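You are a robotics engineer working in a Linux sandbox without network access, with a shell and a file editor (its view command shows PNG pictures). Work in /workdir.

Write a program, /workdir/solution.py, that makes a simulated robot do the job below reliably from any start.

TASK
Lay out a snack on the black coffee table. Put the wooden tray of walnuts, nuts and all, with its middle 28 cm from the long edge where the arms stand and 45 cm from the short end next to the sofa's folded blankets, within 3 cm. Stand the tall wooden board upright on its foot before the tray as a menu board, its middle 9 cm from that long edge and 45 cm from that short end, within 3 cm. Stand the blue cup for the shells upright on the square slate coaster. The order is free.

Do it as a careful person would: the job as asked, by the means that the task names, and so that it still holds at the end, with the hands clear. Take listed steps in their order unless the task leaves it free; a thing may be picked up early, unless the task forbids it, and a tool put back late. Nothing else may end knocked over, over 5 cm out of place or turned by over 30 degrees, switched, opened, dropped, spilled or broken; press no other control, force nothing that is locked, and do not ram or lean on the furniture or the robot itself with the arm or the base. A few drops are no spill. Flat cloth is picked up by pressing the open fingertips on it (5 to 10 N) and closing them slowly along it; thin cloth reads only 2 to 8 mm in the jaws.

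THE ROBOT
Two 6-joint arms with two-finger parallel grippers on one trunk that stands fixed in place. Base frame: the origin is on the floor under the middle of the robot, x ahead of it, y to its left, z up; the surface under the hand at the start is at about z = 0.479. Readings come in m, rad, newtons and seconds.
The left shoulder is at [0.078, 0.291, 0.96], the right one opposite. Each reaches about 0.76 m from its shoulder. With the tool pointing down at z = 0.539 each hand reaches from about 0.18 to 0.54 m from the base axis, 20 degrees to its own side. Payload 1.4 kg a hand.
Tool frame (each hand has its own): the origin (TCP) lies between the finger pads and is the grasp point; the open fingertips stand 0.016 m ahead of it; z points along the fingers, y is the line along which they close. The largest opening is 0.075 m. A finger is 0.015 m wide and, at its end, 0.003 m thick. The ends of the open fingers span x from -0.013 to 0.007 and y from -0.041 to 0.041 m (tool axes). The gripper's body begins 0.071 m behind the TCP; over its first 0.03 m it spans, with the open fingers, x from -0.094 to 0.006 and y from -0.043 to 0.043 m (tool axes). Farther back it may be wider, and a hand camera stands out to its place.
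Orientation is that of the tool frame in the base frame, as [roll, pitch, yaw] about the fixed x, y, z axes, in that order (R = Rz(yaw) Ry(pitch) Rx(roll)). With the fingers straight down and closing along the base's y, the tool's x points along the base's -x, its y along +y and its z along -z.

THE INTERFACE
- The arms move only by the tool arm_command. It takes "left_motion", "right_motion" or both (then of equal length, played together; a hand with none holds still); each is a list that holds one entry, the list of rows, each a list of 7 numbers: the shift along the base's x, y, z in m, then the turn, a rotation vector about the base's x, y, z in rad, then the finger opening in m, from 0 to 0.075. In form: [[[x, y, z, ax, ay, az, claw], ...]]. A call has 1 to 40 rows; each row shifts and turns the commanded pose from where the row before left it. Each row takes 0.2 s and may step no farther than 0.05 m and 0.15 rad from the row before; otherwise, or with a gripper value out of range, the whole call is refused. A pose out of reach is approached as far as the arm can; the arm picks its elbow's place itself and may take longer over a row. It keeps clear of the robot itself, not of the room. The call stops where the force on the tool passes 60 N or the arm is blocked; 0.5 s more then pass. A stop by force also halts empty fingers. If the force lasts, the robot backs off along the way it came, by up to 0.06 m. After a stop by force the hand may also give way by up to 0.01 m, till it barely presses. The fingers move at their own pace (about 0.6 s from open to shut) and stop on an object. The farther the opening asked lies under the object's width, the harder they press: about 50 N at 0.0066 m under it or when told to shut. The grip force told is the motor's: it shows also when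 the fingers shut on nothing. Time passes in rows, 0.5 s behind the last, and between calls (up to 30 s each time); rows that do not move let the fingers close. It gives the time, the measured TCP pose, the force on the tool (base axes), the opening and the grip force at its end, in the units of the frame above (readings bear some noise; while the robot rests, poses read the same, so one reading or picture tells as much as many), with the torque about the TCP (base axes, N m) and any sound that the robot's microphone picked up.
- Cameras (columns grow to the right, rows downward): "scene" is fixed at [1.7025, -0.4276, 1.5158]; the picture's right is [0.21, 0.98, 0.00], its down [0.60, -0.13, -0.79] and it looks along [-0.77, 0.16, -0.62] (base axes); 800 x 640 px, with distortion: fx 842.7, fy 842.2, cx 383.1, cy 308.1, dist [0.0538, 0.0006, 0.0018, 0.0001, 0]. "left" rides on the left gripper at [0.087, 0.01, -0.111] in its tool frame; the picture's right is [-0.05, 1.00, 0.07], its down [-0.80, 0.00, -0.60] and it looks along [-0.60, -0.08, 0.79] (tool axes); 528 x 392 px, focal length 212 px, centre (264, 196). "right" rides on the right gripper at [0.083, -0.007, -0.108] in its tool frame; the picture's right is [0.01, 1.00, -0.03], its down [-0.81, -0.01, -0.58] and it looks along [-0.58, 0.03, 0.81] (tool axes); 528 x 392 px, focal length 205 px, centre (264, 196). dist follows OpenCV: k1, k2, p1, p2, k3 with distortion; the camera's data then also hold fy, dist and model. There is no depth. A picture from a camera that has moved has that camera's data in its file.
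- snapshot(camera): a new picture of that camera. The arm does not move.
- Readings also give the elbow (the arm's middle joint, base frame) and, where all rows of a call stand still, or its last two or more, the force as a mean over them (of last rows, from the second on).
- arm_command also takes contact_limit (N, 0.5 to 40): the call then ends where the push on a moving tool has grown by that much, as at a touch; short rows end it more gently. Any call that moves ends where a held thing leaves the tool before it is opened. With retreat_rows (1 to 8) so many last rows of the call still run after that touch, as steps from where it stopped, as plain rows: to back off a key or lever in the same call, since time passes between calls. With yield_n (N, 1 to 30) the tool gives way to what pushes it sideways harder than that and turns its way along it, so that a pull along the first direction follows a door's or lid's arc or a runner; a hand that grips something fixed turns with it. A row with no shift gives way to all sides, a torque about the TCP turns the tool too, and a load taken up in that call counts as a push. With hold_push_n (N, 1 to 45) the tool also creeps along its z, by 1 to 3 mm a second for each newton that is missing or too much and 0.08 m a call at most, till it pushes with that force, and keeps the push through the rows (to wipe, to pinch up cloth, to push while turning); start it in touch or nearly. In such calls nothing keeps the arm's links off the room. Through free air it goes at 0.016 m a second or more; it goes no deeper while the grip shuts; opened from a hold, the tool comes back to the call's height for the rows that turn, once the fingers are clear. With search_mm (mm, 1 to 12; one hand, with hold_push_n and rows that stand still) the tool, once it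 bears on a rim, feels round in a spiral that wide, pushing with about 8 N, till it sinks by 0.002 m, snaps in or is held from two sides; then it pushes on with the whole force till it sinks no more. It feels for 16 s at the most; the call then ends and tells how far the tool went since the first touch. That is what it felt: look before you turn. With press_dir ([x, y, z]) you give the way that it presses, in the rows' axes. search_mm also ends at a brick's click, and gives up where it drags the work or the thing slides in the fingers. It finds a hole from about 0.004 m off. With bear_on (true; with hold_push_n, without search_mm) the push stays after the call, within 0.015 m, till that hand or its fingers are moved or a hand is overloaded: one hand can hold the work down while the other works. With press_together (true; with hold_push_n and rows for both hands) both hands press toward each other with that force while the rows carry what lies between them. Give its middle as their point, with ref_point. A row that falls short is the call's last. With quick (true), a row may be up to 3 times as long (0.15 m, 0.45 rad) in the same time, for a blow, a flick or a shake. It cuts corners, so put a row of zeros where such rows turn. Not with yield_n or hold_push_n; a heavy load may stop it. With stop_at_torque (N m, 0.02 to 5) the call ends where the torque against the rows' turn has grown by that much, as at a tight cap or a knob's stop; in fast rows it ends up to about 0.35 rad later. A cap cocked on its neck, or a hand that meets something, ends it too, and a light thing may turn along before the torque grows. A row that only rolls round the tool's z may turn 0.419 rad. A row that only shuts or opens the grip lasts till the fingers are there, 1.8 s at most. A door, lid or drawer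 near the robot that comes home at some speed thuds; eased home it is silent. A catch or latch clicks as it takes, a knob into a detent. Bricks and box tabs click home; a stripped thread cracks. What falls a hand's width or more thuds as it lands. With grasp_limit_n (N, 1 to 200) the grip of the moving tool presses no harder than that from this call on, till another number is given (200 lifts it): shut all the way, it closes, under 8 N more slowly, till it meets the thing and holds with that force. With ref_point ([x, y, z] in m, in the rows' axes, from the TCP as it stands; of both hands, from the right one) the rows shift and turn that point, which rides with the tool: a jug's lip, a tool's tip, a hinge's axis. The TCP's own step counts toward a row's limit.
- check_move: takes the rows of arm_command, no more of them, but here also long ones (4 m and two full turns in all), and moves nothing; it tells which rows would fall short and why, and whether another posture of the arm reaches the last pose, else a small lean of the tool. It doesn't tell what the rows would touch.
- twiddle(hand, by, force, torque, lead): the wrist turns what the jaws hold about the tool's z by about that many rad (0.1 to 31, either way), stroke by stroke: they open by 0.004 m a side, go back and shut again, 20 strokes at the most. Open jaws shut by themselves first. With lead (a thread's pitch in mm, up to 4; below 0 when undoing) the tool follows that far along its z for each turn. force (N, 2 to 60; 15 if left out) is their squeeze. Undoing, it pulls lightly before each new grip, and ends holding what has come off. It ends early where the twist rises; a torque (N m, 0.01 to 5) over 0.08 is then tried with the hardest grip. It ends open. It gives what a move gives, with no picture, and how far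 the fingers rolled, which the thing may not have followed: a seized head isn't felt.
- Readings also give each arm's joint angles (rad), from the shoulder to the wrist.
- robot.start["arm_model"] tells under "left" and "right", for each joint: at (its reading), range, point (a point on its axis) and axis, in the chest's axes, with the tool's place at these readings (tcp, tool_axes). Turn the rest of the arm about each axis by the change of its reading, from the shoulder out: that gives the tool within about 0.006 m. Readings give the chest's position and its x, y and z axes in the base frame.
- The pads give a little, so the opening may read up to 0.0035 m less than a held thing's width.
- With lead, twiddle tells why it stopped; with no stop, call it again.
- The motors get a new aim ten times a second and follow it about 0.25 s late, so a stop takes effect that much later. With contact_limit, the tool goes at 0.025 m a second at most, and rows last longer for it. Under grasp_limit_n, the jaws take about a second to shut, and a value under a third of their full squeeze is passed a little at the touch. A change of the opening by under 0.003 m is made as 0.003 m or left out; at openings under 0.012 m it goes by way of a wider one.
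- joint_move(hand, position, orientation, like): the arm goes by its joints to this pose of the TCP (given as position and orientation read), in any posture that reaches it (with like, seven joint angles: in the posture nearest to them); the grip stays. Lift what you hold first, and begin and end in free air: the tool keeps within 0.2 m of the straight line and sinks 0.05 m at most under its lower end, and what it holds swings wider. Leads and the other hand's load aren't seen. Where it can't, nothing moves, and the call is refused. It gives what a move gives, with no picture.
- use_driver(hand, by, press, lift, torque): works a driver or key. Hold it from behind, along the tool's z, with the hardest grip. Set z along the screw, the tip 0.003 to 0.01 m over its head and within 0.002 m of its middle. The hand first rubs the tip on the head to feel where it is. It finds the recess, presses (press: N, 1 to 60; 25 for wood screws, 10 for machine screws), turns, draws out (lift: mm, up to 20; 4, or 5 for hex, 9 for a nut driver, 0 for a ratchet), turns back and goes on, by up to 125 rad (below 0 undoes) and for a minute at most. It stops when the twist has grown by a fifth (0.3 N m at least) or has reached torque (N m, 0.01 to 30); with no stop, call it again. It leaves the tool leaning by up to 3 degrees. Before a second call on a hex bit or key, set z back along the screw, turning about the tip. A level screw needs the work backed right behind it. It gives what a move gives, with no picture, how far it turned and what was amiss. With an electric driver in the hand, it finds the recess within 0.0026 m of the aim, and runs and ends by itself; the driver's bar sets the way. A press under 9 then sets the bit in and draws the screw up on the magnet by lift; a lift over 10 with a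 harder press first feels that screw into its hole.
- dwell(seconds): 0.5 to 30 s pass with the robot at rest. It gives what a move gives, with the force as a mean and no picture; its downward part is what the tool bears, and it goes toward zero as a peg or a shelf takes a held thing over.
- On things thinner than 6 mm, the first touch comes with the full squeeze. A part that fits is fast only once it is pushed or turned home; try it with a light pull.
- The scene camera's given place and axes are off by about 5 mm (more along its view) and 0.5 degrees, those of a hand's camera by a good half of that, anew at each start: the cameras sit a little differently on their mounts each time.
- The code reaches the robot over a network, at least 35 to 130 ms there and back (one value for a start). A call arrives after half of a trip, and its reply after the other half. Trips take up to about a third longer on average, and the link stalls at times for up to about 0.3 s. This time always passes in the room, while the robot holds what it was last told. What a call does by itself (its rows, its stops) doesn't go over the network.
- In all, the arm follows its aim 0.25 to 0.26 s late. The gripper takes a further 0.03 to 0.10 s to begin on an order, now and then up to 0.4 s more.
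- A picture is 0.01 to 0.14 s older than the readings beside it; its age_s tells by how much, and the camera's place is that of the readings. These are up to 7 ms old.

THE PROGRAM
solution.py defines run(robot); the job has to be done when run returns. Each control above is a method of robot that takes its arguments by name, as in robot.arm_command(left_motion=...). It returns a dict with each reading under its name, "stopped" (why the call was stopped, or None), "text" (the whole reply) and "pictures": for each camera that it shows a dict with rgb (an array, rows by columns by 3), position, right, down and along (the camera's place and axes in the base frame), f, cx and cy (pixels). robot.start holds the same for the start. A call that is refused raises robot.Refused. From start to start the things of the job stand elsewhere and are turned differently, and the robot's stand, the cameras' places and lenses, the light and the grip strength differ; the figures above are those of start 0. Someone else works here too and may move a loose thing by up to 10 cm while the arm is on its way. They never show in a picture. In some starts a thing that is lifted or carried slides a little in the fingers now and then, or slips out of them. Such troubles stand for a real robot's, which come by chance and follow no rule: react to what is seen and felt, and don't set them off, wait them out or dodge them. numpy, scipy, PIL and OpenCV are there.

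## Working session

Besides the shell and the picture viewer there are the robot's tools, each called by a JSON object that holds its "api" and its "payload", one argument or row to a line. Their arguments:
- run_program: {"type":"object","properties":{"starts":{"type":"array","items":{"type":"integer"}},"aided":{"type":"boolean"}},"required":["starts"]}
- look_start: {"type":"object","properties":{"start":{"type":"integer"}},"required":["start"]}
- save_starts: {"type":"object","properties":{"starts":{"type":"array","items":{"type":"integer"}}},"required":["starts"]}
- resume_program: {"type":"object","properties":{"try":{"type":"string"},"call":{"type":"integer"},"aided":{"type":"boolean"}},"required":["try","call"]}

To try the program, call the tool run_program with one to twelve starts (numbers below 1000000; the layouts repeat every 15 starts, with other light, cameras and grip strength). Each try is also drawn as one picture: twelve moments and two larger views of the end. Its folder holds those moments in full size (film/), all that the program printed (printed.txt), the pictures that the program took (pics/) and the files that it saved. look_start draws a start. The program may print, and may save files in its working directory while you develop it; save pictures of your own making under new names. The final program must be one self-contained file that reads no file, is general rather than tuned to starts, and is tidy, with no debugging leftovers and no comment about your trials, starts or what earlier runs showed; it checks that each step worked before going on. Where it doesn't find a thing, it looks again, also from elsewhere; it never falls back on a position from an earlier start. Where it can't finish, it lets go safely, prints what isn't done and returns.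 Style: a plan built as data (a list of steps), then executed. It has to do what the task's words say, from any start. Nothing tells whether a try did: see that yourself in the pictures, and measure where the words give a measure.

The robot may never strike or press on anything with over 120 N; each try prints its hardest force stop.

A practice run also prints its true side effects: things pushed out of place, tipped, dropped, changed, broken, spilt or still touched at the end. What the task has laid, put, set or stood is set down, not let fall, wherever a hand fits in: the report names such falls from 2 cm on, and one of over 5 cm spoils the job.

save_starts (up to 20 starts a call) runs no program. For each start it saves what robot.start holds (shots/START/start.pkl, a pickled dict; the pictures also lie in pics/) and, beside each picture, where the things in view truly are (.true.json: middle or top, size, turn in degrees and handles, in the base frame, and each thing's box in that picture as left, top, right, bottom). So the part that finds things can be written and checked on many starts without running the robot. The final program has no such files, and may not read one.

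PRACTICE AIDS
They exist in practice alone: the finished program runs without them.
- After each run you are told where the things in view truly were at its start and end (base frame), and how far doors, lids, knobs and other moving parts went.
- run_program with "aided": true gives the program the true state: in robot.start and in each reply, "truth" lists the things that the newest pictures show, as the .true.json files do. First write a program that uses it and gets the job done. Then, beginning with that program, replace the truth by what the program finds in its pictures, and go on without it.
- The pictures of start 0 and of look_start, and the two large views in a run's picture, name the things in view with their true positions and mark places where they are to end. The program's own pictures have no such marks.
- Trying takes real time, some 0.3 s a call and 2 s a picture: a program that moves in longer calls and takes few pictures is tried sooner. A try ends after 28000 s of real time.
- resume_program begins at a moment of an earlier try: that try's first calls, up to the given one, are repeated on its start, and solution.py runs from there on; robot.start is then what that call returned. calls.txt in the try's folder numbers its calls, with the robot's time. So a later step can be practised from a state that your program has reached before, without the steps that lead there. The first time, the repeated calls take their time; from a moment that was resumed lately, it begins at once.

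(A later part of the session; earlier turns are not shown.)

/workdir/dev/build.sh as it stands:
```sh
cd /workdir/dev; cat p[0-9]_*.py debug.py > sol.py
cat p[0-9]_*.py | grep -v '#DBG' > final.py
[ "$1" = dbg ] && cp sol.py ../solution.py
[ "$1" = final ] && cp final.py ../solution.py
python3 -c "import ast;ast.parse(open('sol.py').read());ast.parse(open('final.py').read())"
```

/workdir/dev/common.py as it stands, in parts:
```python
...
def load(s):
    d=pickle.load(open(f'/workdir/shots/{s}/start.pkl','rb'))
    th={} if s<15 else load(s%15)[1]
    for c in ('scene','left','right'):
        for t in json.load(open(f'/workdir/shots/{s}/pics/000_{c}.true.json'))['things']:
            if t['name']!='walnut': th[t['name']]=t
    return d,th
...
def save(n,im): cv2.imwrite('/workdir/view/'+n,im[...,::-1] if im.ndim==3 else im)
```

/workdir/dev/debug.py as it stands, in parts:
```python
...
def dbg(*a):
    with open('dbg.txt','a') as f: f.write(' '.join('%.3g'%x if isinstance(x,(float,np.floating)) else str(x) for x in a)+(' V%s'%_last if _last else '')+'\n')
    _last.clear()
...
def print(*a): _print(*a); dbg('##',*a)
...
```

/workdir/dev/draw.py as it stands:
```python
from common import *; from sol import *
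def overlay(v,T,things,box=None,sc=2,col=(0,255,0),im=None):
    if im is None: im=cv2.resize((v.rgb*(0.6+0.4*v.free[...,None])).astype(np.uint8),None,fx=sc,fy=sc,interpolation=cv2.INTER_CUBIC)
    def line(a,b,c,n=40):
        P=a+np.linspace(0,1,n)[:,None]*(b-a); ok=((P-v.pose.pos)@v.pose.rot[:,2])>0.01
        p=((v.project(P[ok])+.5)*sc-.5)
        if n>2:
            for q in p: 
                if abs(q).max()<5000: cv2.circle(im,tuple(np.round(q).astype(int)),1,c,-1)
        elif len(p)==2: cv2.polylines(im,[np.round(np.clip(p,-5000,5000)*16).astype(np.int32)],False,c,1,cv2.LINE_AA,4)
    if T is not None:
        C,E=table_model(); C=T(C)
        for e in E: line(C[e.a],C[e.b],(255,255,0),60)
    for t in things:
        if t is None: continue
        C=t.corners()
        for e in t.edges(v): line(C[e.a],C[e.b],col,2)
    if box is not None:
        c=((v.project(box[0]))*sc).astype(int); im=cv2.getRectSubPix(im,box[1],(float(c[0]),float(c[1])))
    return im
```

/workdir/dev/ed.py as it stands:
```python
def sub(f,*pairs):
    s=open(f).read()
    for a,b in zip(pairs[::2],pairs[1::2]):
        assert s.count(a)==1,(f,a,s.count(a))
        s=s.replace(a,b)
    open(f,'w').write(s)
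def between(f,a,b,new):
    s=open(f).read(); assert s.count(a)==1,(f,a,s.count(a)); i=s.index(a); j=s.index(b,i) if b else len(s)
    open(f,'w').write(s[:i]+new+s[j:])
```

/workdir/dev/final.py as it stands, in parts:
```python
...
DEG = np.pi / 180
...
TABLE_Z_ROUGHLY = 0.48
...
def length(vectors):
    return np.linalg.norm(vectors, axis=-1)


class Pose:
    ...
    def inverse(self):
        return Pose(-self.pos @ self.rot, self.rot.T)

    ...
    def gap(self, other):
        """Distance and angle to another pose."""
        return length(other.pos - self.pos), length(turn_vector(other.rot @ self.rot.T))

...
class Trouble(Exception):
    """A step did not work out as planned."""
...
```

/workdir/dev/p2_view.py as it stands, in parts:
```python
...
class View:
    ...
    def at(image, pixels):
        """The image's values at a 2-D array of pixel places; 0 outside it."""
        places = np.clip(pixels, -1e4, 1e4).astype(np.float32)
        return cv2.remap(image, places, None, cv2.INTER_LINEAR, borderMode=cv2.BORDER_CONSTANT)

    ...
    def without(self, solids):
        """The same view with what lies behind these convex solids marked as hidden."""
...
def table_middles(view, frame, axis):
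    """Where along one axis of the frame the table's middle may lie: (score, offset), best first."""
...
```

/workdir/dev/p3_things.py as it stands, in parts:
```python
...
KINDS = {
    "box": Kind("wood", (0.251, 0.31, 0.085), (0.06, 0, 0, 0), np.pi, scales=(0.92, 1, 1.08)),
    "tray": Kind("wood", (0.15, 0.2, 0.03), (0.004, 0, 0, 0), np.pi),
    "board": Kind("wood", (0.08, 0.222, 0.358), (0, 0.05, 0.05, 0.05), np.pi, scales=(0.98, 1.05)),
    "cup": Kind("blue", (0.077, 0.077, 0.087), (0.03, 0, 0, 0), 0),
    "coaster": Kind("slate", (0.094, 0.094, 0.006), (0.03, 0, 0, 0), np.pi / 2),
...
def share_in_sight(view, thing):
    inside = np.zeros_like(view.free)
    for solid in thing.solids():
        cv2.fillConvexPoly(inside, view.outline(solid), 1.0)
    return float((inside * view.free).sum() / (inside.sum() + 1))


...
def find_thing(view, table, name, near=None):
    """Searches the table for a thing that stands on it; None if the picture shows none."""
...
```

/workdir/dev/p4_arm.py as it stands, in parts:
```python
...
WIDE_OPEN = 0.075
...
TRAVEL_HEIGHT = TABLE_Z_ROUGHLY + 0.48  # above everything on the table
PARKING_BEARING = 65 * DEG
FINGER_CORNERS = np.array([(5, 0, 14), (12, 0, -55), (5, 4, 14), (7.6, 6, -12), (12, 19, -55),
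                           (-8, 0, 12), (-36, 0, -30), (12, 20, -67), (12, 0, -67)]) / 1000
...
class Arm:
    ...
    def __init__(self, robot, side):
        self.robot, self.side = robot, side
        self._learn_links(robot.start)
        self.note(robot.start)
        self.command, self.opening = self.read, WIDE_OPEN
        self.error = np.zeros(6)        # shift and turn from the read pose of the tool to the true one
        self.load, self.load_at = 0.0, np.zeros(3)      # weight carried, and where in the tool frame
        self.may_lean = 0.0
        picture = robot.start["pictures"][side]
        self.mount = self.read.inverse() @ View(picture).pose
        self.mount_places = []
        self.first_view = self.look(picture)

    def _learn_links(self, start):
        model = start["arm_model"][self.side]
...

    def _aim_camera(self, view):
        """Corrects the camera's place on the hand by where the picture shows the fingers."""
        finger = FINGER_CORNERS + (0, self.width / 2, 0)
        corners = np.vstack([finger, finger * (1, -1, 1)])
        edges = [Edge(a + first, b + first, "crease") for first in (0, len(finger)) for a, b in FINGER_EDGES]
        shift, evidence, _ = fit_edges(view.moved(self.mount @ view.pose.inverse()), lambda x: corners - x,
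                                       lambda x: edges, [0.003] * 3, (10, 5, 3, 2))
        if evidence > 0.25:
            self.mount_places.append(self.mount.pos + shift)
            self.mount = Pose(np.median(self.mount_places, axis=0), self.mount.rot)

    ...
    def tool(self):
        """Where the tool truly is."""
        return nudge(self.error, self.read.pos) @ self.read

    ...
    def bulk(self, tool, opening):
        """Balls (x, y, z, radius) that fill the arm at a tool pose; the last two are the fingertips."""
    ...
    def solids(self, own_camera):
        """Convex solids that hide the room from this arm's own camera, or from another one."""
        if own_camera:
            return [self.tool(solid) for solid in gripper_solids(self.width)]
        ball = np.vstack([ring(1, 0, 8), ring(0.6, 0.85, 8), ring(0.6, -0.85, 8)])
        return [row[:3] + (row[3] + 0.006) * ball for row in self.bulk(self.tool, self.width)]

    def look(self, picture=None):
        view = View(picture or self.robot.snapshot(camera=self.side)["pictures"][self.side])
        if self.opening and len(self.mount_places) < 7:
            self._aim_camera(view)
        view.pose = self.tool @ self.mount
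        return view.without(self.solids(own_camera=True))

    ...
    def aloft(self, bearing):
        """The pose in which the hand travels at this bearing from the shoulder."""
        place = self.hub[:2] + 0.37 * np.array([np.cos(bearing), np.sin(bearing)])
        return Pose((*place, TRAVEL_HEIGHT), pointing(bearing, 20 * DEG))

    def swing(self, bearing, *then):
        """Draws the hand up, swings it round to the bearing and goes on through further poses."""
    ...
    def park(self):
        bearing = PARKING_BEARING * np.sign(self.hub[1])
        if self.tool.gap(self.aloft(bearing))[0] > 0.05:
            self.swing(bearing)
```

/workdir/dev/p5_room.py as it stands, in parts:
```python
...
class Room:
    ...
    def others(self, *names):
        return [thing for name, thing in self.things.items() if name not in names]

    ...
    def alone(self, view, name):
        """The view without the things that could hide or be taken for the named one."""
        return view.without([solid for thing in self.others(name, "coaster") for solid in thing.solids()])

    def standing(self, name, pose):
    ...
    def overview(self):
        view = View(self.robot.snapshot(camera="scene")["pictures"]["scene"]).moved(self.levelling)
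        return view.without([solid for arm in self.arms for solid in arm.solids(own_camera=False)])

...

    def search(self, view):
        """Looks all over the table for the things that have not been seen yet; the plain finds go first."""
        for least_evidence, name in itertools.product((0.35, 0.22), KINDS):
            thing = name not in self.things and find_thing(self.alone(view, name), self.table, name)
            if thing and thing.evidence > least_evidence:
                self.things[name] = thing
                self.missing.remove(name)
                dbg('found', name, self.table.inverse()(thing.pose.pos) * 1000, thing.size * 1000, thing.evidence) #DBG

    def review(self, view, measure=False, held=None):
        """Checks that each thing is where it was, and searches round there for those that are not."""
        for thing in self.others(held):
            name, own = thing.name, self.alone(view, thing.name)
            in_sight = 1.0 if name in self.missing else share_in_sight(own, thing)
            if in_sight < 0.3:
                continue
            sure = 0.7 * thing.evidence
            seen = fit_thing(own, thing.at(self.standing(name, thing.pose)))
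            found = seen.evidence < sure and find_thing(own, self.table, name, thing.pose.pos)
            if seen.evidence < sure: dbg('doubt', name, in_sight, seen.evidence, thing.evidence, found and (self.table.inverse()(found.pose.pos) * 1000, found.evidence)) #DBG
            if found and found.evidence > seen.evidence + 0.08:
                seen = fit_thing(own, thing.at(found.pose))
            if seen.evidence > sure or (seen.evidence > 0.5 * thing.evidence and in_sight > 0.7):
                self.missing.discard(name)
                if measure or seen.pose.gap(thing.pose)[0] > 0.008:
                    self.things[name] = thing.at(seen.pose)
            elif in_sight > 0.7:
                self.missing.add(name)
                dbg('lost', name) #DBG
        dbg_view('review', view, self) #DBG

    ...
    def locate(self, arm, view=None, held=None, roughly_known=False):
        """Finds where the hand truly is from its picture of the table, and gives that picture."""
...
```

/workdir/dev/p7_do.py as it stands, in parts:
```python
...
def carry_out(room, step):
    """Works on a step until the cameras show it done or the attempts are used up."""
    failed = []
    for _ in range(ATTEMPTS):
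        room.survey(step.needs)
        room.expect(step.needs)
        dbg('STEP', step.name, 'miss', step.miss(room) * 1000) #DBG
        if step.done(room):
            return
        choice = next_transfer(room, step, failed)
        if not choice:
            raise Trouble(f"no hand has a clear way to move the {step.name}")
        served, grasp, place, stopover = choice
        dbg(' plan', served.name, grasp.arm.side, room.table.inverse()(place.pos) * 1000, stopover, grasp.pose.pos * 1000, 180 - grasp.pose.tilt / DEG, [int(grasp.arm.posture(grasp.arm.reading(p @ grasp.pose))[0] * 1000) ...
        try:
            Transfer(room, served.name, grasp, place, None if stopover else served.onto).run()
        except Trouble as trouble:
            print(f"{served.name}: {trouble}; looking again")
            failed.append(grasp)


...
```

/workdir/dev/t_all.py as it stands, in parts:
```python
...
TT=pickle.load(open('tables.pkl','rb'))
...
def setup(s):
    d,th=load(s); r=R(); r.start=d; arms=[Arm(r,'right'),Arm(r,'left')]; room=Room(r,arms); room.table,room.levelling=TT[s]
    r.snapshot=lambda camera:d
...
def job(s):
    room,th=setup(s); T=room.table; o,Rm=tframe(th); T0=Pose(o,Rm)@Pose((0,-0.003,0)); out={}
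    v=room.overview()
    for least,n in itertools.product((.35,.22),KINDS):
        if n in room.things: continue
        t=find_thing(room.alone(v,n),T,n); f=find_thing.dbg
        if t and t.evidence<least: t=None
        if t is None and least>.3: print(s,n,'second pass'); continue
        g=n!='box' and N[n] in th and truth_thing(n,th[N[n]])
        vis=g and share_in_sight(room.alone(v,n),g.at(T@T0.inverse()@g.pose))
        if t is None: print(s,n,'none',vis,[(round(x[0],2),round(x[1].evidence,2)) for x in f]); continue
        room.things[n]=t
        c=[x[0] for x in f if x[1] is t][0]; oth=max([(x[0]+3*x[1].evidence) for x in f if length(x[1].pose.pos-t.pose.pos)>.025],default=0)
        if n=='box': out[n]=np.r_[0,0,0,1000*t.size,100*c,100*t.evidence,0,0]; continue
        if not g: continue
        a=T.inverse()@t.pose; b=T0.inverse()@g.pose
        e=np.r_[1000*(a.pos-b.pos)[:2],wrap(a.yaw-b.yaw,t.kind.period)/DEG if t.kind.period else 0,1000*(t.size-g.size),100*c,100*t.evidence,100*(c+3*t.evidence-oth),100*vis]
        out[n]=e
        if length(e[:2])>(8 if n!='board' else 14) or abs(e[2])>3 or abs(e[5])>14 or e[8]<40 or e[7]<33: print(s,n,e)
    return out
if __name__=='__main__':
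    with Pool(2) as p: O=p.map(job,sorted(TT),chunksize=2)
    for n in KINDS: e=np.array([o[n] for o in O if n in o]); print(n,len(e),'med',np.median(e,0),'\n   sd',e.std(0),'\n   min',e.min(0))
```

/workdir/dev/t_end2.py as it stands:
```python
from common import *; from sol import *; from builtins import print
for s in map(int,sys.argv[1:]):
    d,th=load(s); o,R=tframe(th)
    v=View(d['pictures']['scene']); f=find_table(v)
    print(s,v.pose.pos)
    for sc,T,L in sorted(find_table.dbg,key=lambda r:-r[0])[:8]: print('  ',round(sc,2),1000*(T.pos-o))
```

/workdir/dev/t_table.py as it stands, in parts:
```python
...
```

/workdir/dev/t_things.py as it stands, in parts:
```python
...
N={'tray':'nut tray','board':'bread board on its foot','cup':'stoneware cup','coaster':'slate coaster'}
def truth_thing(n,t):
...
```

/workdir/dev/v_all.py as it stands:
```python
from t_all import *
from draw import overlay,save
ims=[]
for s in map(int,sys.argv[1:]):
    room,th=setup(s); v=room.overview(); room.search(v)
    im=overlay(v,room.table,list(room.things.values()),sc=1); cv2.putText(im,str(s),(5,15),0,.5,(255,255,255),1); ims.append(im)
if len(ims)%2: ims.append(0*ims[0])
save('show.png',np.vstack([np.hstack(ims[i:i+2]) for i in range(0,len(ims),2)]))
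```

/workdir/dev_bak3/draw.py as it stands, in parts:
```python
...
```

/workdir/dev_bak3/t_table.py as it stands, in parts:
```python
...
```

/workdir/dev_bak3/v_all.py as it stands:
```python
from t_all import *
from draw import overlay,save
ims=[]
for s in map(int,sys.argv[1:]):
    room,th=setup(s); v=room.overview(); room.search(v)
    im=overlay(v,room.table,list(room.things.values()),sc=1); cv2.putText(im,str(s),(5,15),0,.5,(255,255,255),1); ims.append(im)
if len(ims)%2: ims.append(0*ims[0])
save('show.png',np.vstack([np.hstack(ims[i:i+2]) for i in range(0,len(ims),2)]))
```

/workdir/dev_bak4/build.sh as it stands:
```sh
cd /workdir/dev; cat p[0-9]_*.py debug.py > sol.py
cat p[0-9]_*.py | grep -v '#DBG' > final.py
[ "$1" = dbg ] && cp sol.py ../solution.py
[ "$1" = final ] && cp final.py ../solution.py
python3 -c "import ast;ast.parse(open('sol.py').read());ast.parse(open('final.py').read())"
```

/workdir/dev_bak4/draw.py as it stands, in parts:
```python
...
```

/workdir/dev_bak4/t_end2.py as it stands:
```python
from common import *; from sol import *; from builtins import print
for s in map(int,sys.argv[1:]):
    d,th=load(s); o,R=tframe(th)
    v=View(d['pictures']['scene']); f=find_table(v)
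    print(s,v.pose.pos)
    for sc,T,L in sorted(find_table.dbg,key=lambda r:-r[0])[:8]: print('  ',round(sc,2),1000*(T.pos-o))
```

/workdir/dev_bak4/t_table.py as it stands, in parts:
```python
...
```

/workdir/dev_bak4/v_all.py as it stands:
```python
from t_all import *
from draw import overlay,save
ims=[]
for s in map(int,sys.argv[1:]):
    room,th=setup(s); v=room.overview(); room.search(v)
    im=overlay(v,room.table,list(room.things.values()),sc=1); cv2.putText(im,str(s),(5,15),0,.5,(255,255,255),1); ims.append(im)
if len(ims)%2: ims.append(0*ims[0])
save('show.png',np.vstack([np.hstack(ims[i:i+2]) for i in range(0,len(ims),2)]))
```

```bash
cd /workdir/dev && cat > /tmp/e.py <<'E'
from ed import *
between('p5_room.py','    def search(self, view):','    def review(','''    def search(self, view):
        """Looks all over the table for the missing things, and takes the plainest find first."""
        while self.missing:
            finds = [find_thing(self.alone(view, name), self.table, name) for name in sorted(self.missing)]
            finds = [thing for thing in finds if thing and share_in_sight(view, thing) > 0.5]
            if not finds:
                return
            thing = max(finds, key=lambda find: find.evidence)
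            self.things[thing.name] = thing
            self.missing.remove(thing.name)
            dbg('found', thing.name, self.table.inverse()(thing.pose.pos) * 1000, thing.size * 1000, thing.evidence) #DBG

''')
sub('p5_room.py','''        return view.without([solid for thing in self.others(name, "coaster") for solid in thing.solids()])
''','''        others = self.others(name, "coaster", *self.missing)
        return view.without([solid for thing in others for solid in thing.solids()])
''')
sub('p4_arm.py','''PARKING_BEARING = 65 * DEG
''','''PARKING_BEARINGS = np.array([65, 40, 15]) * DEG
''',
'''        self.first_view = self.look(picture)
''','''        self.first_view = self.look(picture)
        self.parking = self._parking_bearing(robot.start["pictures"]["scene"]["position"])
''',
'''    def _aim_camera(self, view):
''','''    def _parking_bearing(self, camera):
        """The bearing far to the side at which the idle arm hides little of the table from the scene camera."""
        rays = np.array(list(itertools.product(np.arange(0.25, 0.9, 0.05), np.arange(-0.5, 0.5, 0.05),
                                               [TABLE_Z_ROUGHLY]))) - camera
        rays /= length(rays)[:, None]

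        def drawback(bearing):
            balls = self.bulk(self.aloft(bearing), WIDE_OPEN)
            hidden = length(np.cross(rays[:, None], balls[:, :3] - camera)) < balls[:, 3]
            return hidden.any(1).mean() - 0.05 * abs(bearing)

        return min(PARKING_BEARINGS * np.sign(self.hub[1]), key=drawback)

    def _aim_camera(self, view):
''',
'''        bearing = PARKING_BEARING * np.sign(self.hub[1])
        if self.tool.gap(self.aloft(bearing))[0] > 0.05:
            self.swing(bearing)
''','''        if self.tool.gap(self.aloft(self.parking))[0] > 0.05:
            self.swing(self.parking)
''')
between('t_all.py','    v=room.overview()\n','        if n==\'box\': out','''    v=room.overview(); room.search(v)
    if any(abs(a.parking)<1.1 for a in room.arms): print(s,'parking',[a.parking/DEG for a in room.arms])
    for n in KINDS:
        t=room.things.get(n); c=oth=0
        g=n!='box' and N[n] in th and truth_thing(n,th[N[n]])
        vis=g and share_in_sight(room.alone(v,n),g.at(T@T0.inverse()@g.pose))
        if t is None: print(s,n,'none',vis); continue
        if n=='box' and length(T.inverse()(t.pose.pos)-(.18,0,0))>.05: print(s,'box at',1000*T.inverse()(t.pose.pos))
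''')
E
PYTHONPATH=. python3 /tmp/e.py && sh build.sh dbg && time OMP_NUM_THREADS=1 python3 t_all.py
```

```text
box 160 med [  0.    0.    0.  244.3 301.7  82.7   0.   54.    0.    0. ] 
   sd [ 0.   0.   0.  10.6 13.1  3.6  0.   6.4  0.   0. ] 
   min [  0.    0.    0.  236.3 291.9  80.    0.   22.5   0.    0. ]
tray 160 med [ -1.4  -0.5  -0.   -0.   -0.   -0.    0.   62.4 187.1  88.3] 
   sd [ 1.4  1.7  0.2  0.1  0.1  0.   0.   7.  20.9 11. ] 
   min [ -3.9  -8.8  -0.5  -0.3  -0.4  -0.1   0.   44.4 133.3  56.9]
board 160 med [ -2.7   3.1  -0.2   1.    0.4  -1.7   0.   61.3 183.8 100. ] 
   sd [ 3.6  2.9  1.4  3.1  5.1  2.4  0.   4.9 14.8  5.4] 
   min [-12.1  -7.9  -3.4  -8.1 -20.8 -21.    0.   21.5  64.4  55.9]
cup 160 med [ -0.4  -1.2   0.   -0.5  -0.5  -0.1   0.   50.2 150.6  99.9] 
   sd [ 2.6  2.1  0.   1.2  1.2  1.3  0.   5.5 16.4  3. ] 
   min [-6.8 -7.   0.  -2.8 -2.8 -2.8  0.  27.3 82.  65.6]
coaster 160 med [ -0.9  -0.9  -0.3  -1.2  -1.2  -0.1   0.   78.2 234.7  99.9] 
   sd [ 0.8  2.   0.6  1.1  1.1  0.1  0.   5.7 17.   3.7] 
   min [ -4.2  -7.3  -1.9  -4.1  -4.1  -0.2   0.   53.7 161.   75.1]
real	6m9.771s
user	11m52.408s
sys	0m3.712s
```

```bash
cd /workdir/dev && cat > /tmp/e.py <<'E'
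from ed import *
sub('p7_do.py','''        if not choice:
            raise Trouble(f"no hand''','''        if not choice:
            room.missing |= {step.name, "box"}      # they may have been mistaken, so they are searched for anew
            raise Trouble(f"no hand''')
E
PYTHONPATH=. python3 /tmp/e.py && sh build.sh dbg && cat > t_park.py <<'E'
from t_all import *
np.set_printoptions(precision=2)
for s in sorted(TT):
    p=load(s)[0]['pictures']['scene']['position']
    if p[0]<1.1 or abs(p[1])>.8 or p[2]<1.2:
        room,th=setup(s); print(s,np.array(p),[round(a.parking/DEG) for a in room.arms])
E
OMP_NUM_THREADS=1 python3 t_park.py
```

```text
3 [ 1.1  -0.74  1.49] [-65, 65]
4 [ 1.23 -0.92  1.25] [-65, 65]
7 [ 0.99 -0.62  1.59] [-65, 65]
9 [ 0.95 -0.11  2.13] [-65, 65]
10 [ 1.07 -0.44  1.6 ] [-65, 65]
12 [ 1.05 -0.57  1.62] [-65, 65]
13 [0.35 0.12 2.17] [-65, 65]
14 [ 1.07 -0.6   1.6 ] [-65, 65]
29 [ 1.02 -0.62  1.61] [-65, 65]
34 [ 0.87 -0.88  1.55] [-65, 65]
38 [ 0.9  -0.08  1.79] [-65, 65]
40 [0.43 0.08 1.83] [-65, 65]
57 [ 1.1  -0.82  1.4 ] [-65, 65]
61 [ 0.62 -0.29  1.83] [-65, 65]
62 [ 1.02 -0.92  1.87] [-65, 65]
66 [ 1.51 -0.92  1.45] [-65, 65]
68 [ 1.03 -0.57  1.59] [-65, 65]
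78 [ 1.47 -0.83  1.63] [-65, 65]
79 [ 1.12 -0.92  1.87] [-65, 65]
89 [ 1.04 -0.67  1.57] [-65, 65]
110 [ 1.71 -0.87  1.89] [-65, 65]
114 [ 1.19 -0.82  1.83] [-65, 65]
122 [0.06 0.76 1.25] [-65, 15]
132 [ 1.27 -0.88  1.76] [-65, 65]
151 [ 1.2  -0.87  1.27] [-65, 65]
153 [ 1.15 -0.86  1.33] [-65, 65]
154 [ 0.96 -0.56  2.09] [-65, 65]
```

{"api": "run_program", "payload": {
  "starts": [122,61,151,154],
  "aided": true
}}

```text
start 122: the program ran to its end; ended at 244 s after 211 calls; force stops 0; side effects: none; picture: runs/023_start122/film.png
truly, at the start (base frame, m): nut tray middle [0.552, -0.24, 0.496], turned -94.0 degrees; coffee table top top [0.608, -0.148, 0.481], turned -94.0 degrees; bread board on its foot middle [0.462, 0.278, 0.661], turned -4.0 degrees; stoneware cup middle [0.314, -0.293, 0.524], turned -147.0 degrees; slate coaster middle [0.383, -0.158, 0.484], turned 65.0 degrees; picture book middle [0.381, -0.542, 0.486], turned -83.0 degrees
truly, at the end (base frame, m): nut tray middle [0.532, 0.011, 0.496], turned -94.0 degrees; coffee table top top [0.608, -0.148, 0.481], turned -94.0 degrees; bread board on its foot middle [0.349, 0.026, 0.661], turned -94.0 degrees; stoneware cup middle [0.384, -0.158, 0.529], turned -145.0 degrees; slate coaster middle [0.383, -0.158, 0.484], turned 65.0 degrees
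truly, parts that move: keepsake box hasp turns from 0 (shut) to 100 (open) degrees: -0 at the start, -0 to -0 on the way, -0 at the end
tray: done, 4 mm from its mark
cup: done, 2 mm from its mark
board: done, 4 mm from its mark

start 61: the program ran to its end; ended at 239 s after 211 calls; force stops 0; side effects: none; picture: runs/023_start61/film.png
truly, at the start (base frame, m): nut tray middle [0.559, -0.25, 0.499], turned -93.0 degrees; coffee table top top [0.613, -0.157, 0.484], turned -93.0 degrees; bread board on its foot middle [0.472, 0.23, 0.655], turned -3.0 degrees; stoneware cup middle [0.311, -0.367, 0.527], turned 43.0 degrees; slate coaster middle [0.355, -0.204, 0.487], turned 38.0 degrees; picture book middle [0.37, -0.592, 0.489], turned -88.0 degrees
truly, at the end (base frame, m): nut tray middle [0.543, 0.007, 0.499], turned -92.0 degrees; coffee table top top [0.613, -0.157, 0.484], turned -93.0 degrees; bread board on its foot middle [0.352, 0.009, 0.655], turned -93.0 degrees; stoneware cup middle [0.356, -0.203, 0.533], turned 40.0 degrees; slate coaster middle [0.355, -0.204, 0.487], turned 38.0 degrees
truly, parts that move: keepsake box hasp turns from 0 (shut) to 100 (open) degrees: -0 at the start, -0 to -0 on the way, -0 at the end
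tray: done, 7 mm from its mark
cup: done, 4 mm from its mark
board: done, 3 mm from its mark

start 151: the program ran to its end; ended at 373 s after 294 calls; force stops 0; side effects: none; picture: runs/023_start151/film.png
truly, at the start (base frame, m): nut tray middle [0.559, -0.25, 0.499], turned -93.0 degrees; coffee table top top [0.613, -0.157, 0.484], turned -93.0 degrees; bread board on its foot middle [0.472, 0.23, 0.655], turned -3.0 degrees; stoneware cup middle [0.311, -0.367, 0.527], turned 43.0 degrees; slate coaster middle [0.355, -0.204, 0.487], turned 38.0 degrees; walnut middle [0.516, -0.226, 0.505], turned -53.0 degrees; walnut middle [0.518, -0.181, 0.506], turned -93.0 degrees; walnut middle [0.514, -0.27, 0.505], turned -13.0 degrees; walnut middle [0.512, -0.314, 0.506], turned 27.0 degrees; walnut middle [0.56, -0.228, 0.505], turned 107.0 degrees; walnut middle [0.562, -0.183, 0.506], turned 67.0 degrees; walnut middle [0.559, -0.272, 0.506], turned 147.0 degrees; walnut middle [0.556, -0.315, 0.505], turned -173.0 degrees
truly, at the end (base frame, m): nut tray middle [0.542, 0.01, 0.499], turned -92.0 degrees; coffee table top top [0.613, -0.157, 0.484], turned -93.0 degrees; bread board on its foot middle [0.353, 0.009, 0.655], turned -93.0 degrees; stoneware cup middle [0.355, -0.203, 0.533], turned 37.0 degrees; slate coaster middle [0.355, -0.204, 0.487], turned 38.0 degrees
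truly, parts that move: keepsake box hasp turns from 0 (shut) to 100 (open) degrees: -0 at the start, -0 to -0 on the way, -0 at the end
tray: the tray has slid in the fingers; looking again
board: the board has slid in the fingers; looking again
tray: done, 9 mm from its mark
cup: done, 5 mm from its mark
board: done, 7 mm from its mark

start 154: the program ran to its end; ended at 246 s after 202 calls; force stops 0; side effects: none; picture: runs/023_start154/film.png
truly, at the start (base frame, m): nut tray middle [0.564, -0.304, 0.496], turned -96.0 degrees; coffee table top top [0.624, -0.215, 0.481], turned -96.0 degrees; bread board on its foot middle [0.536, 0.162, 0.66], turned -6.0 degrees; stoneware cup middle [0.311, -0.349, 0.523], turned -79.0 degrees; slate coaster middle [0.369, -0.241, 0.484], turned 91.0 degrees; walnut middle [0.517, -0.321, 0.503], turned -16.0 degrees; walnut middle [0.522, -0.277, 0.502], turned -56.0 degrees; walnut middle [0.513, -0.365, 0.503], turned 24.0 degrees; walnut middle [0.527, -0.233, 0.503], turned -96.0 degrees; walnut middle [0.566, -0.282, 0.503], turned 104.0 degrees; walnut middle [0.562, -0.326, 0.503], turned 144.0 degrees; walnut middle [0.556, -0.369, 0.502], turned -176.0 degrees; walnut middle [0.571, -0.238, 0.503], turned 64.0 degrees; walnut middle [0.61, -0.287, 0.503], turned -96.0 degrees; walnut middle [0.605, -0.331, 0.503], turned -56.0 degrees; walnut middle [0.6, -0.375, 0.503], turned -16.0 degrees
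truly, at the end (base frame, m): nut tray middle [0.565, -0.051, 0.496], turned -97.0 degrees; coffee table top top [0.624, -0.215, 0.481], turned -96.0 degrees; bread board on its foot middle [0.376, -0.038, 0.66], turned -97.0 degrees; stoneware cup middle [0.368, -0.241, 0.528], turned -84.0 degrees; slate coaster middle [0.369, -0.241, 0.484], turned 91.0 degrees
truly, parts that move: keepsake box hasp turns from 0 (shut) to 100 (open) degrees: -0 at the start, -0 to -0 on the way, -0 at the end
tray: done, 5 mm from its mark
cup: done, 3 mm from its mark
board: done, 1 mm from its mark
```

{"api": "save_starts", "payload": {
  "starts": [160,161,162,163,164,165,166,167,168,169,170,171,172,173,174,175,176,177,178,179]
}}

```text
shots/160: start.pkl, pics/000_scene.true.json, pics/000_right.true.json, pics/000_left.true.json
shots/161: start.pkl, pics/000_scene.true.json, pics/000_right.true.json, pics/000_left.true.json
shots/162: start.pkl, pics/000_scene.true.json, pics/000_right.true.json, pics/000_left.true.json
shots/163: start.pkl, pics/000_scene.true.json, pics/000_right.true.json, pics/000_left.true.json
shots/164: start.pkl, pics/000_scene.true.json, pics/000_right.true.json, pics/000_left.true.json
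shots/165: start.pkl, pics/000_scene.true.json, pics/000_right.true.json, pics/000_left.true.json
shots/166: start.pkl, pics/000_scene.true.json, pics/000_right.true.json, pics/000_left.true.json
shots/167: start.pkl, pics/000_scene.true.json, pics/000_right.true.json, pics/000_left.true.json
shots/168: start.pkl, pics/000_scene.true.json, pics/000_right.true.json, pics/000_left.true.json
shots/169: start.pkl, pics/000_scene.true.json, pics/000_right.true.json, pics/000_left.true.json
shots/170: start.pkl, pics/000_scene.true.json, pics/000_right.true.json, pics/000_left.true.json
shots/171: start.pkl, pics/000_scene.true.json, pics/000_right.true.json, pics/000_left.true.json
shots/172: start.pkl, pics/000_scene.true.json, pics/000_right.true.json, pics/000_left.true.json
shots/173: start.pkl, pics/000_scene.true.json, pics/000_right.true.json, pics/000_left.true.json
shots/174: start.pkl, pics/000_scene.true.json, pics/000_right.true.json, pics/000_left.true.json
shots/175: start.pkl, pics/000_scene.true.json, pics/000_right.true.json, pics/000_left.true.json
shots/176: start.pkl, pics/000_scene.true.json, pics/000_right.true.json, pics/000_left.true.json
shots/177: start.pkl, pics/000_scene.true.json, pics/000_right.true.json, pics/000_left.true.json
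shots/178: start.pkl, pics/000_scene.true.json, pics/000_right.true.json, pics/000_left.true.json
shots/179: start.pkl, pics/000_scene.true.json, pics/000_right.true.json, pics/000_left.true.json
```

{"api": "save_starts", "payload": {
  "starts": [180,181,182,183,184,185,186,187,188,189,190,191,192,193,194,195,196,197,198,199]
}}

```text
shots/180: start.pkl, pics/000_scene.true.json, pics/000_right.true.json, pics/000_left.true.json
shots/181: start.pkl, pics/000_scene.true.json, pics/000_right.true.json, pics/000_left.true.json
shots/182: start.pkl, pics/000_scene.true.json, pics/000_right.true.json, pics/000_left.true.json
shots/183: start.pkl, pics/000_scene.true.json, pics/000_right.true.json, pics/000_left.true.json
shots/184: start.pkl, pics/000_scene.true.json, pics/000_right.true.json, pics/000_left.true.json
shots/185: start.pkl, pics/000_scene.true.json, pics/000_right.true.json, pics/000_left.true.json
shots/186: start.pkl, pics/000_scene.true.json, pics/000_right.true.json, pics/000_left.true.json
shots/187: start.pkl, pics/000_scene.true.json, pics/000_right.true.json, pics/000_left.true.json
shots/188: start.pkl, pics/000_scene.true.json, pics/000_right.true.json, pics/000_left.true.json
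shots/189: start.pkl, pics/000_scene.true.json, pics/000_right.true.json, pics/000_left.true.json
shots/190: start.pkl, pics/000_scene.true.json, pics/000_right.true.json, pics/000_left.true.json
shots/191: start.pkl, pics/000_scene.true.json, pics/000_right.true.json, pics/000_left.true.json
shots/192: start.pkl, pics/000_scene.true.json, pics/000_right.true.json, pics/000_left.true.json
shots/193: start.pkl, pics/000_scene.true.json, pics/000_right.true.json, pics/000_left.true.json
shots/194: start.pkl, pics/000_scene.true.json, pics/000_right.true.json, pics/000_left.true.json
shots/195: start.pkl, pics/000_scene.true.json, pics/000_right.true.json, pics/000_left.true.json
shots/196: start.pkl, pics/000_scene.true.json, pics/000_right.true.json, pics/000_left.true.json
shots/197: start.pkl, pics/000_scene.true.json, pics/000_right.true.json, pics/000_left.true.json
shots/198: start.pkl, pics/000_scene.true.json, pics/000_right.true.json, pics/000_left.true.json
shots/199: start.pkl, pics/000_scene.true.json, pics/000_right.true.json, pics/000_left.true.json
```

```bash
cd /workdir/dev && sed -i 's/O=p.map(job,sorted(TT),chunksize=2)/O=p.map(job,[s for s in sorted(TT) if s>=int((sys.argv[1:]+[0])[0])],chunksize=2)/' t_all.py && sed -i 's/or e\[8\]<40 //' t_all.py && export OMP_NUM_THREADS=1 && python3 -u t_table.py && python3 -u t_all.py 160 && python3 t_park.py | tail -12
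```

```text
171 [ -5.7 -12.6 -17.1] -0.4 4.12 0.47
181 [-0.4 -2.6 23. ] 0.1 3.99 0.92
184 [-8.7 97.6  5.5] -0.2 3.06 0.00
193 [-3.4  8.4 -1.3] -1.2 4.21 0.97
163 box at [164.6  55.    0. ]
164 box at [169.6  56.9   0. ]
167 cup [ 0.3 -0.4  0.  -0.1 -0.1  0.9  0.  29.7 89.2 64.1]
178 box at [162.1  50.8   0. ]
179 box at [170.3  56.7   0. ]
184 box at [183.4 -64.2   0. ]
184 tray [  1.4 -82.5  -0.3  -0.   -0.   -0.    0.   68.5 205.4  48.7]
184 board [  0.3 -74.1  -0.3   5.    6.4 -10.9   0.   67.9 203.6  84.3]
184 cup [  1.6 -88.2   0.    1.3   1.3   1.1   0.   27.   81.   42.3]
184 coaster none 0.014338575303554535
188 board [  3.3   5.7  -4.9  -3.5   1.1  -1.7   0.   42.8 128.5  89.8]
188 cup [ 0.3  0.1  0.  -0.6 -0.6 -0.7  0.  30.1 90.3 99.9]
193 box at [164.   52.6   0. ]
194 box at [169.3  58.4   0. ]
box 40 med [  0.    0.    0.  243.7 301.   82.5   0.   53.7   0.    0. ] 
   sd [ 0.   0.   0.  10.4 12.9  3.5  0.   5.8  0.   0. ] 
   min [  0.    0.    0.  235.7 291.1  79.8   0.   43.9   0.    0. ]
tray 40 med [ -1.4  -0.3  -0.   -0.   -0.   -0.    0.   63.8 191.5  90.5] 
   sd [ 1.1 12.9  0.1  0.1  0.1  0.   0.   6.7 20.2 12.2] 
   min [ -3.9 -82.5  -0.3  -0.2  -0.3  -0.    0.   46.3 138.8  48.7]
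board 40 med [ -1.9   3.   -0.2   1.2   0.   -1.6   0.   62.4 187.3 100. ] 
   sd [ 3.5 12.4  0.9  3.3  3.4  2.2  0.   5.6 16.9  4.9] 
   min [ -8.1 -74.1  -4.9  -5.4  -6.9 -10.9   0.   42.8 128.5  83.1]
cup 40 med [ -0.4  -0.6   0.   -0.3  -0.3  -0.1   0.   49.9 149.8  99.9] 
   sd [ 2.7 13.7  0.   1.1  1.1  1.3  0.   7.  21.1 10.5] 
   min [ -7.5 -88.2   0.   -2.5  -2.5  -2.5   0.   27.   81.   42.3]
coaster 39 med [ -0.7  -1.1  -0.3  -1.2  -1.2  -0.1   0.   78.6 235.8  99.9] 
   sd [ 0.7  1.9  0.5  1.1  1.1  0.1  0.   3.6 10.9  4. ] 
   min [ -2.8  -5.7  -1.7  -3.6  -3.6  -0.2   0.   64.5 193.6  82. ]
154 [ 0.96 -0.56  2.09] [-65, 65]
162 [ 0.61 -0.8   1.59] [-65, 65]
167 [ 0.44 -0.2   1.84] [-65, 65]
168 [ 0.68 -0.69  2.09] [-65, 65]
169 [ 1.15 -0.84  1.9 ] [-65, 65]
171 [ 0.91 -0.41  2.11] [-65, 65]
178 [ 1.6  -0.81  1.46] [-65, 65]
182 [ 0.84 -0.82  1.56] [-65, 65]
184 [ 0.38 -0.68  2.11] [-65, 65]
188 [ 0.65 -0.03  1.84] [-65, 65]
193 [ 1.54 -0.32  1.15] [-65, 65]
198 [ 0.9  -0.69  1.64] [-65, 65]
```

```bash
cd /workdir/dev && export OMP_NUM_THREADS=1 && python3 t_end2.py 184 && python3 v_all.py 184 188
```

```text
184 [ 0.4 -0.7  2.1]
   3.06 [-8.7 97.6  5.5]
   3.05 [-23.2  14.9   5.5]
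   3.05 [-23.2  15.    5.4]
   3.05 [-23.4  14.5   5.3]
   3.0 [-4.2 70.2  0.6]
   2.48 [ 17.9 351.1   3.2]
   2.46 [ 19.3 354.4   4.6]
   2.45 [ 20.5 357.2   7.1]
```

View /workdir/view/show.png

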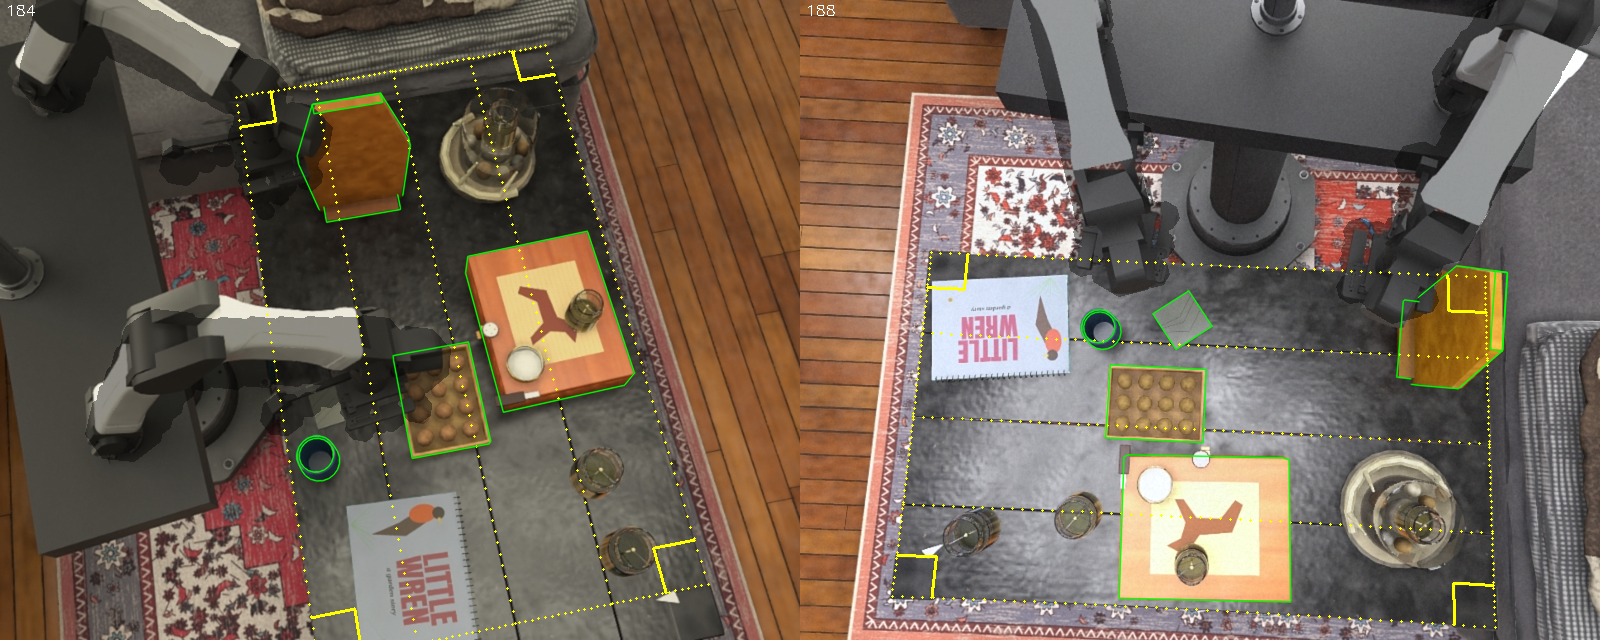

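```bash
cd /workdir/dev && export OMP_NUM_THREADS=1 && cat > t_rooms.py <<'E'
from t_all import *
def job(s):
    room,th=setup(s); room.search(room.overview())
    hv=[room.locate(a,a.first_view).pose for a in room.arms]
    return s,(room.things,hv)
if __name__=='__main__':
    with Pool(2) as p: pickle.dump(dict(p.map(job,sorted(TT),chunksize=2)),open('rooms.pkl','wb'))
E
timeout 570 python3 t_rooms.py; ls -la rooms.pkl
```

```text
ls: cannot access 'rooms.pkl': No such file or directory
```

```bash
cd /workdir/dev && export OMP_NUM_THREADS=1 && time python3 t_rooms.py; ls -la rooms.pkl
```

```text
Still running in the background as job /tmp/bash_jobs.1000/e78297885d6f (pid 9346).
```

```bash
cd /workdir/dev && export OMP_NUM_THREADS=1 && cat > t_end3.py <<'E'
from t_all import *
from draw import overlay,save
RM=pickle.load(open('rooms.pkl','rb'))
def views(s):
    room,th=setup(s); room.things,hp=RM[s]; vs=[room.overview()]
    for a,p in zip(room.arms,hp): a.first_view.pose=p; vs.append(a.first_view)
    return room,vs
if __name__=='__main__':
  ims=[]
  for s in map(int,sys.argv[1:]):
    room,vs=views(s)
    for v in vs: print(s,[(round(float(a),2),int(1000*b)) for a,b in table_middles(v,room.table,1)[:5]])
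    ims.append(np.hstack([overlay(v,room.table,list(room.things.values()),sc=1.5) for v in vs[1:]]))
  save('show.png',np.vstack(ims[:2]))
E
python3 t_end3.py 184 122 63 3 4 5 6 7
```

```text
184 [(1.15, 0), (0.94, -77), (0.72, 252), (0.59, 195), (0.55, 126)]
184 [(0.9, -65), (0.53, -29), (0.52, 147), (0.45, 252), (0.44, 120)]
184 [(0.66, -143), (0.59, -68), (0.54, 30), (0.4, 117), (0.33, 177)]
122 [(1.3, 0), (1.26, 27), (0.46, -119), (0.45, -83), (0.4, 210)]
122 [(0.44, 6), (0.38, 57), (0.34, 234), (0.32, -218), (0.26, 198)]
122 [(0.72, 6), (0.66, 45), (0.63, 81), (0.46, -215), (0.3, 222)]
63 [(1.08, 3), (0.56, 168), (0.56, 186), (0.53, -251), (0.5, -77)]
63 [(0.51, 6), (0.42, 192), (0.34, -254), (0.24, -215), (0.05, -107)]
63 [(0.57, 0), (0.56, 78), (0.39, -245), (0.36, -218), (0.36, 48)]
3 [(1.58, 0), (0.5, -71), (0.44, 186), (0.43, -47), (0.41, 216)]
3 [(0.77, 3), (0.46, 243), (0.41, 189), (0.41, 156), (0.38, -170)]
3 [(0.79, 6), (0.51, 81), (0.47, -245), (0.47, 42), (0.4, -167)]
4 [(1.47, -2), (0.5, -254), (0.43, 57), (0.42, 231), (0.3, -224)]
4 [(0.53, 6), (0.4, -254), (0.39, 177), (0.38, 42), (0.34, -194)]
4 [(0.59, 3), (0.51, 81), (0.48, 54), (0.42, -254), (0.4, 186)]
5 [(1.73, 3), (1.05, 54), (1.03, 78), (0.58, 180), (0.57, 153)]
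5 [(0.85, 3), (0.3, 174), (0.26, 153), (0.18, -254), (0.14, 93)]
5 [(0.74, 0), (0.52, 81), (0.37, 171), (0.35, -149), (0.28, -197)]
6 [(1.6, 3), (0.74, 45), (0.59, 180), (0.55, -140), (0.5, -254)]
6 [(0.72, 6), (0.48, 147), (0.46, 165), (0.43, -254), (0.36, -134)]
6 [(0.42, -254), (0.41, -2), (0.36, -134), (0.36, 66), (0.34, -215)]
7 [(1.36, 0), (0.52, 78), (0.49, 51), (0.42, 219), (0.4, 195)]
7 [(0.75, 3), (0.39, 216), (0.37, 192), (0.36, -182), (0.33, 156)]
7 [(1.06, 0), (0.71, 78), (0.68, 54), (0.36, 159), (0.3, -254)]
```

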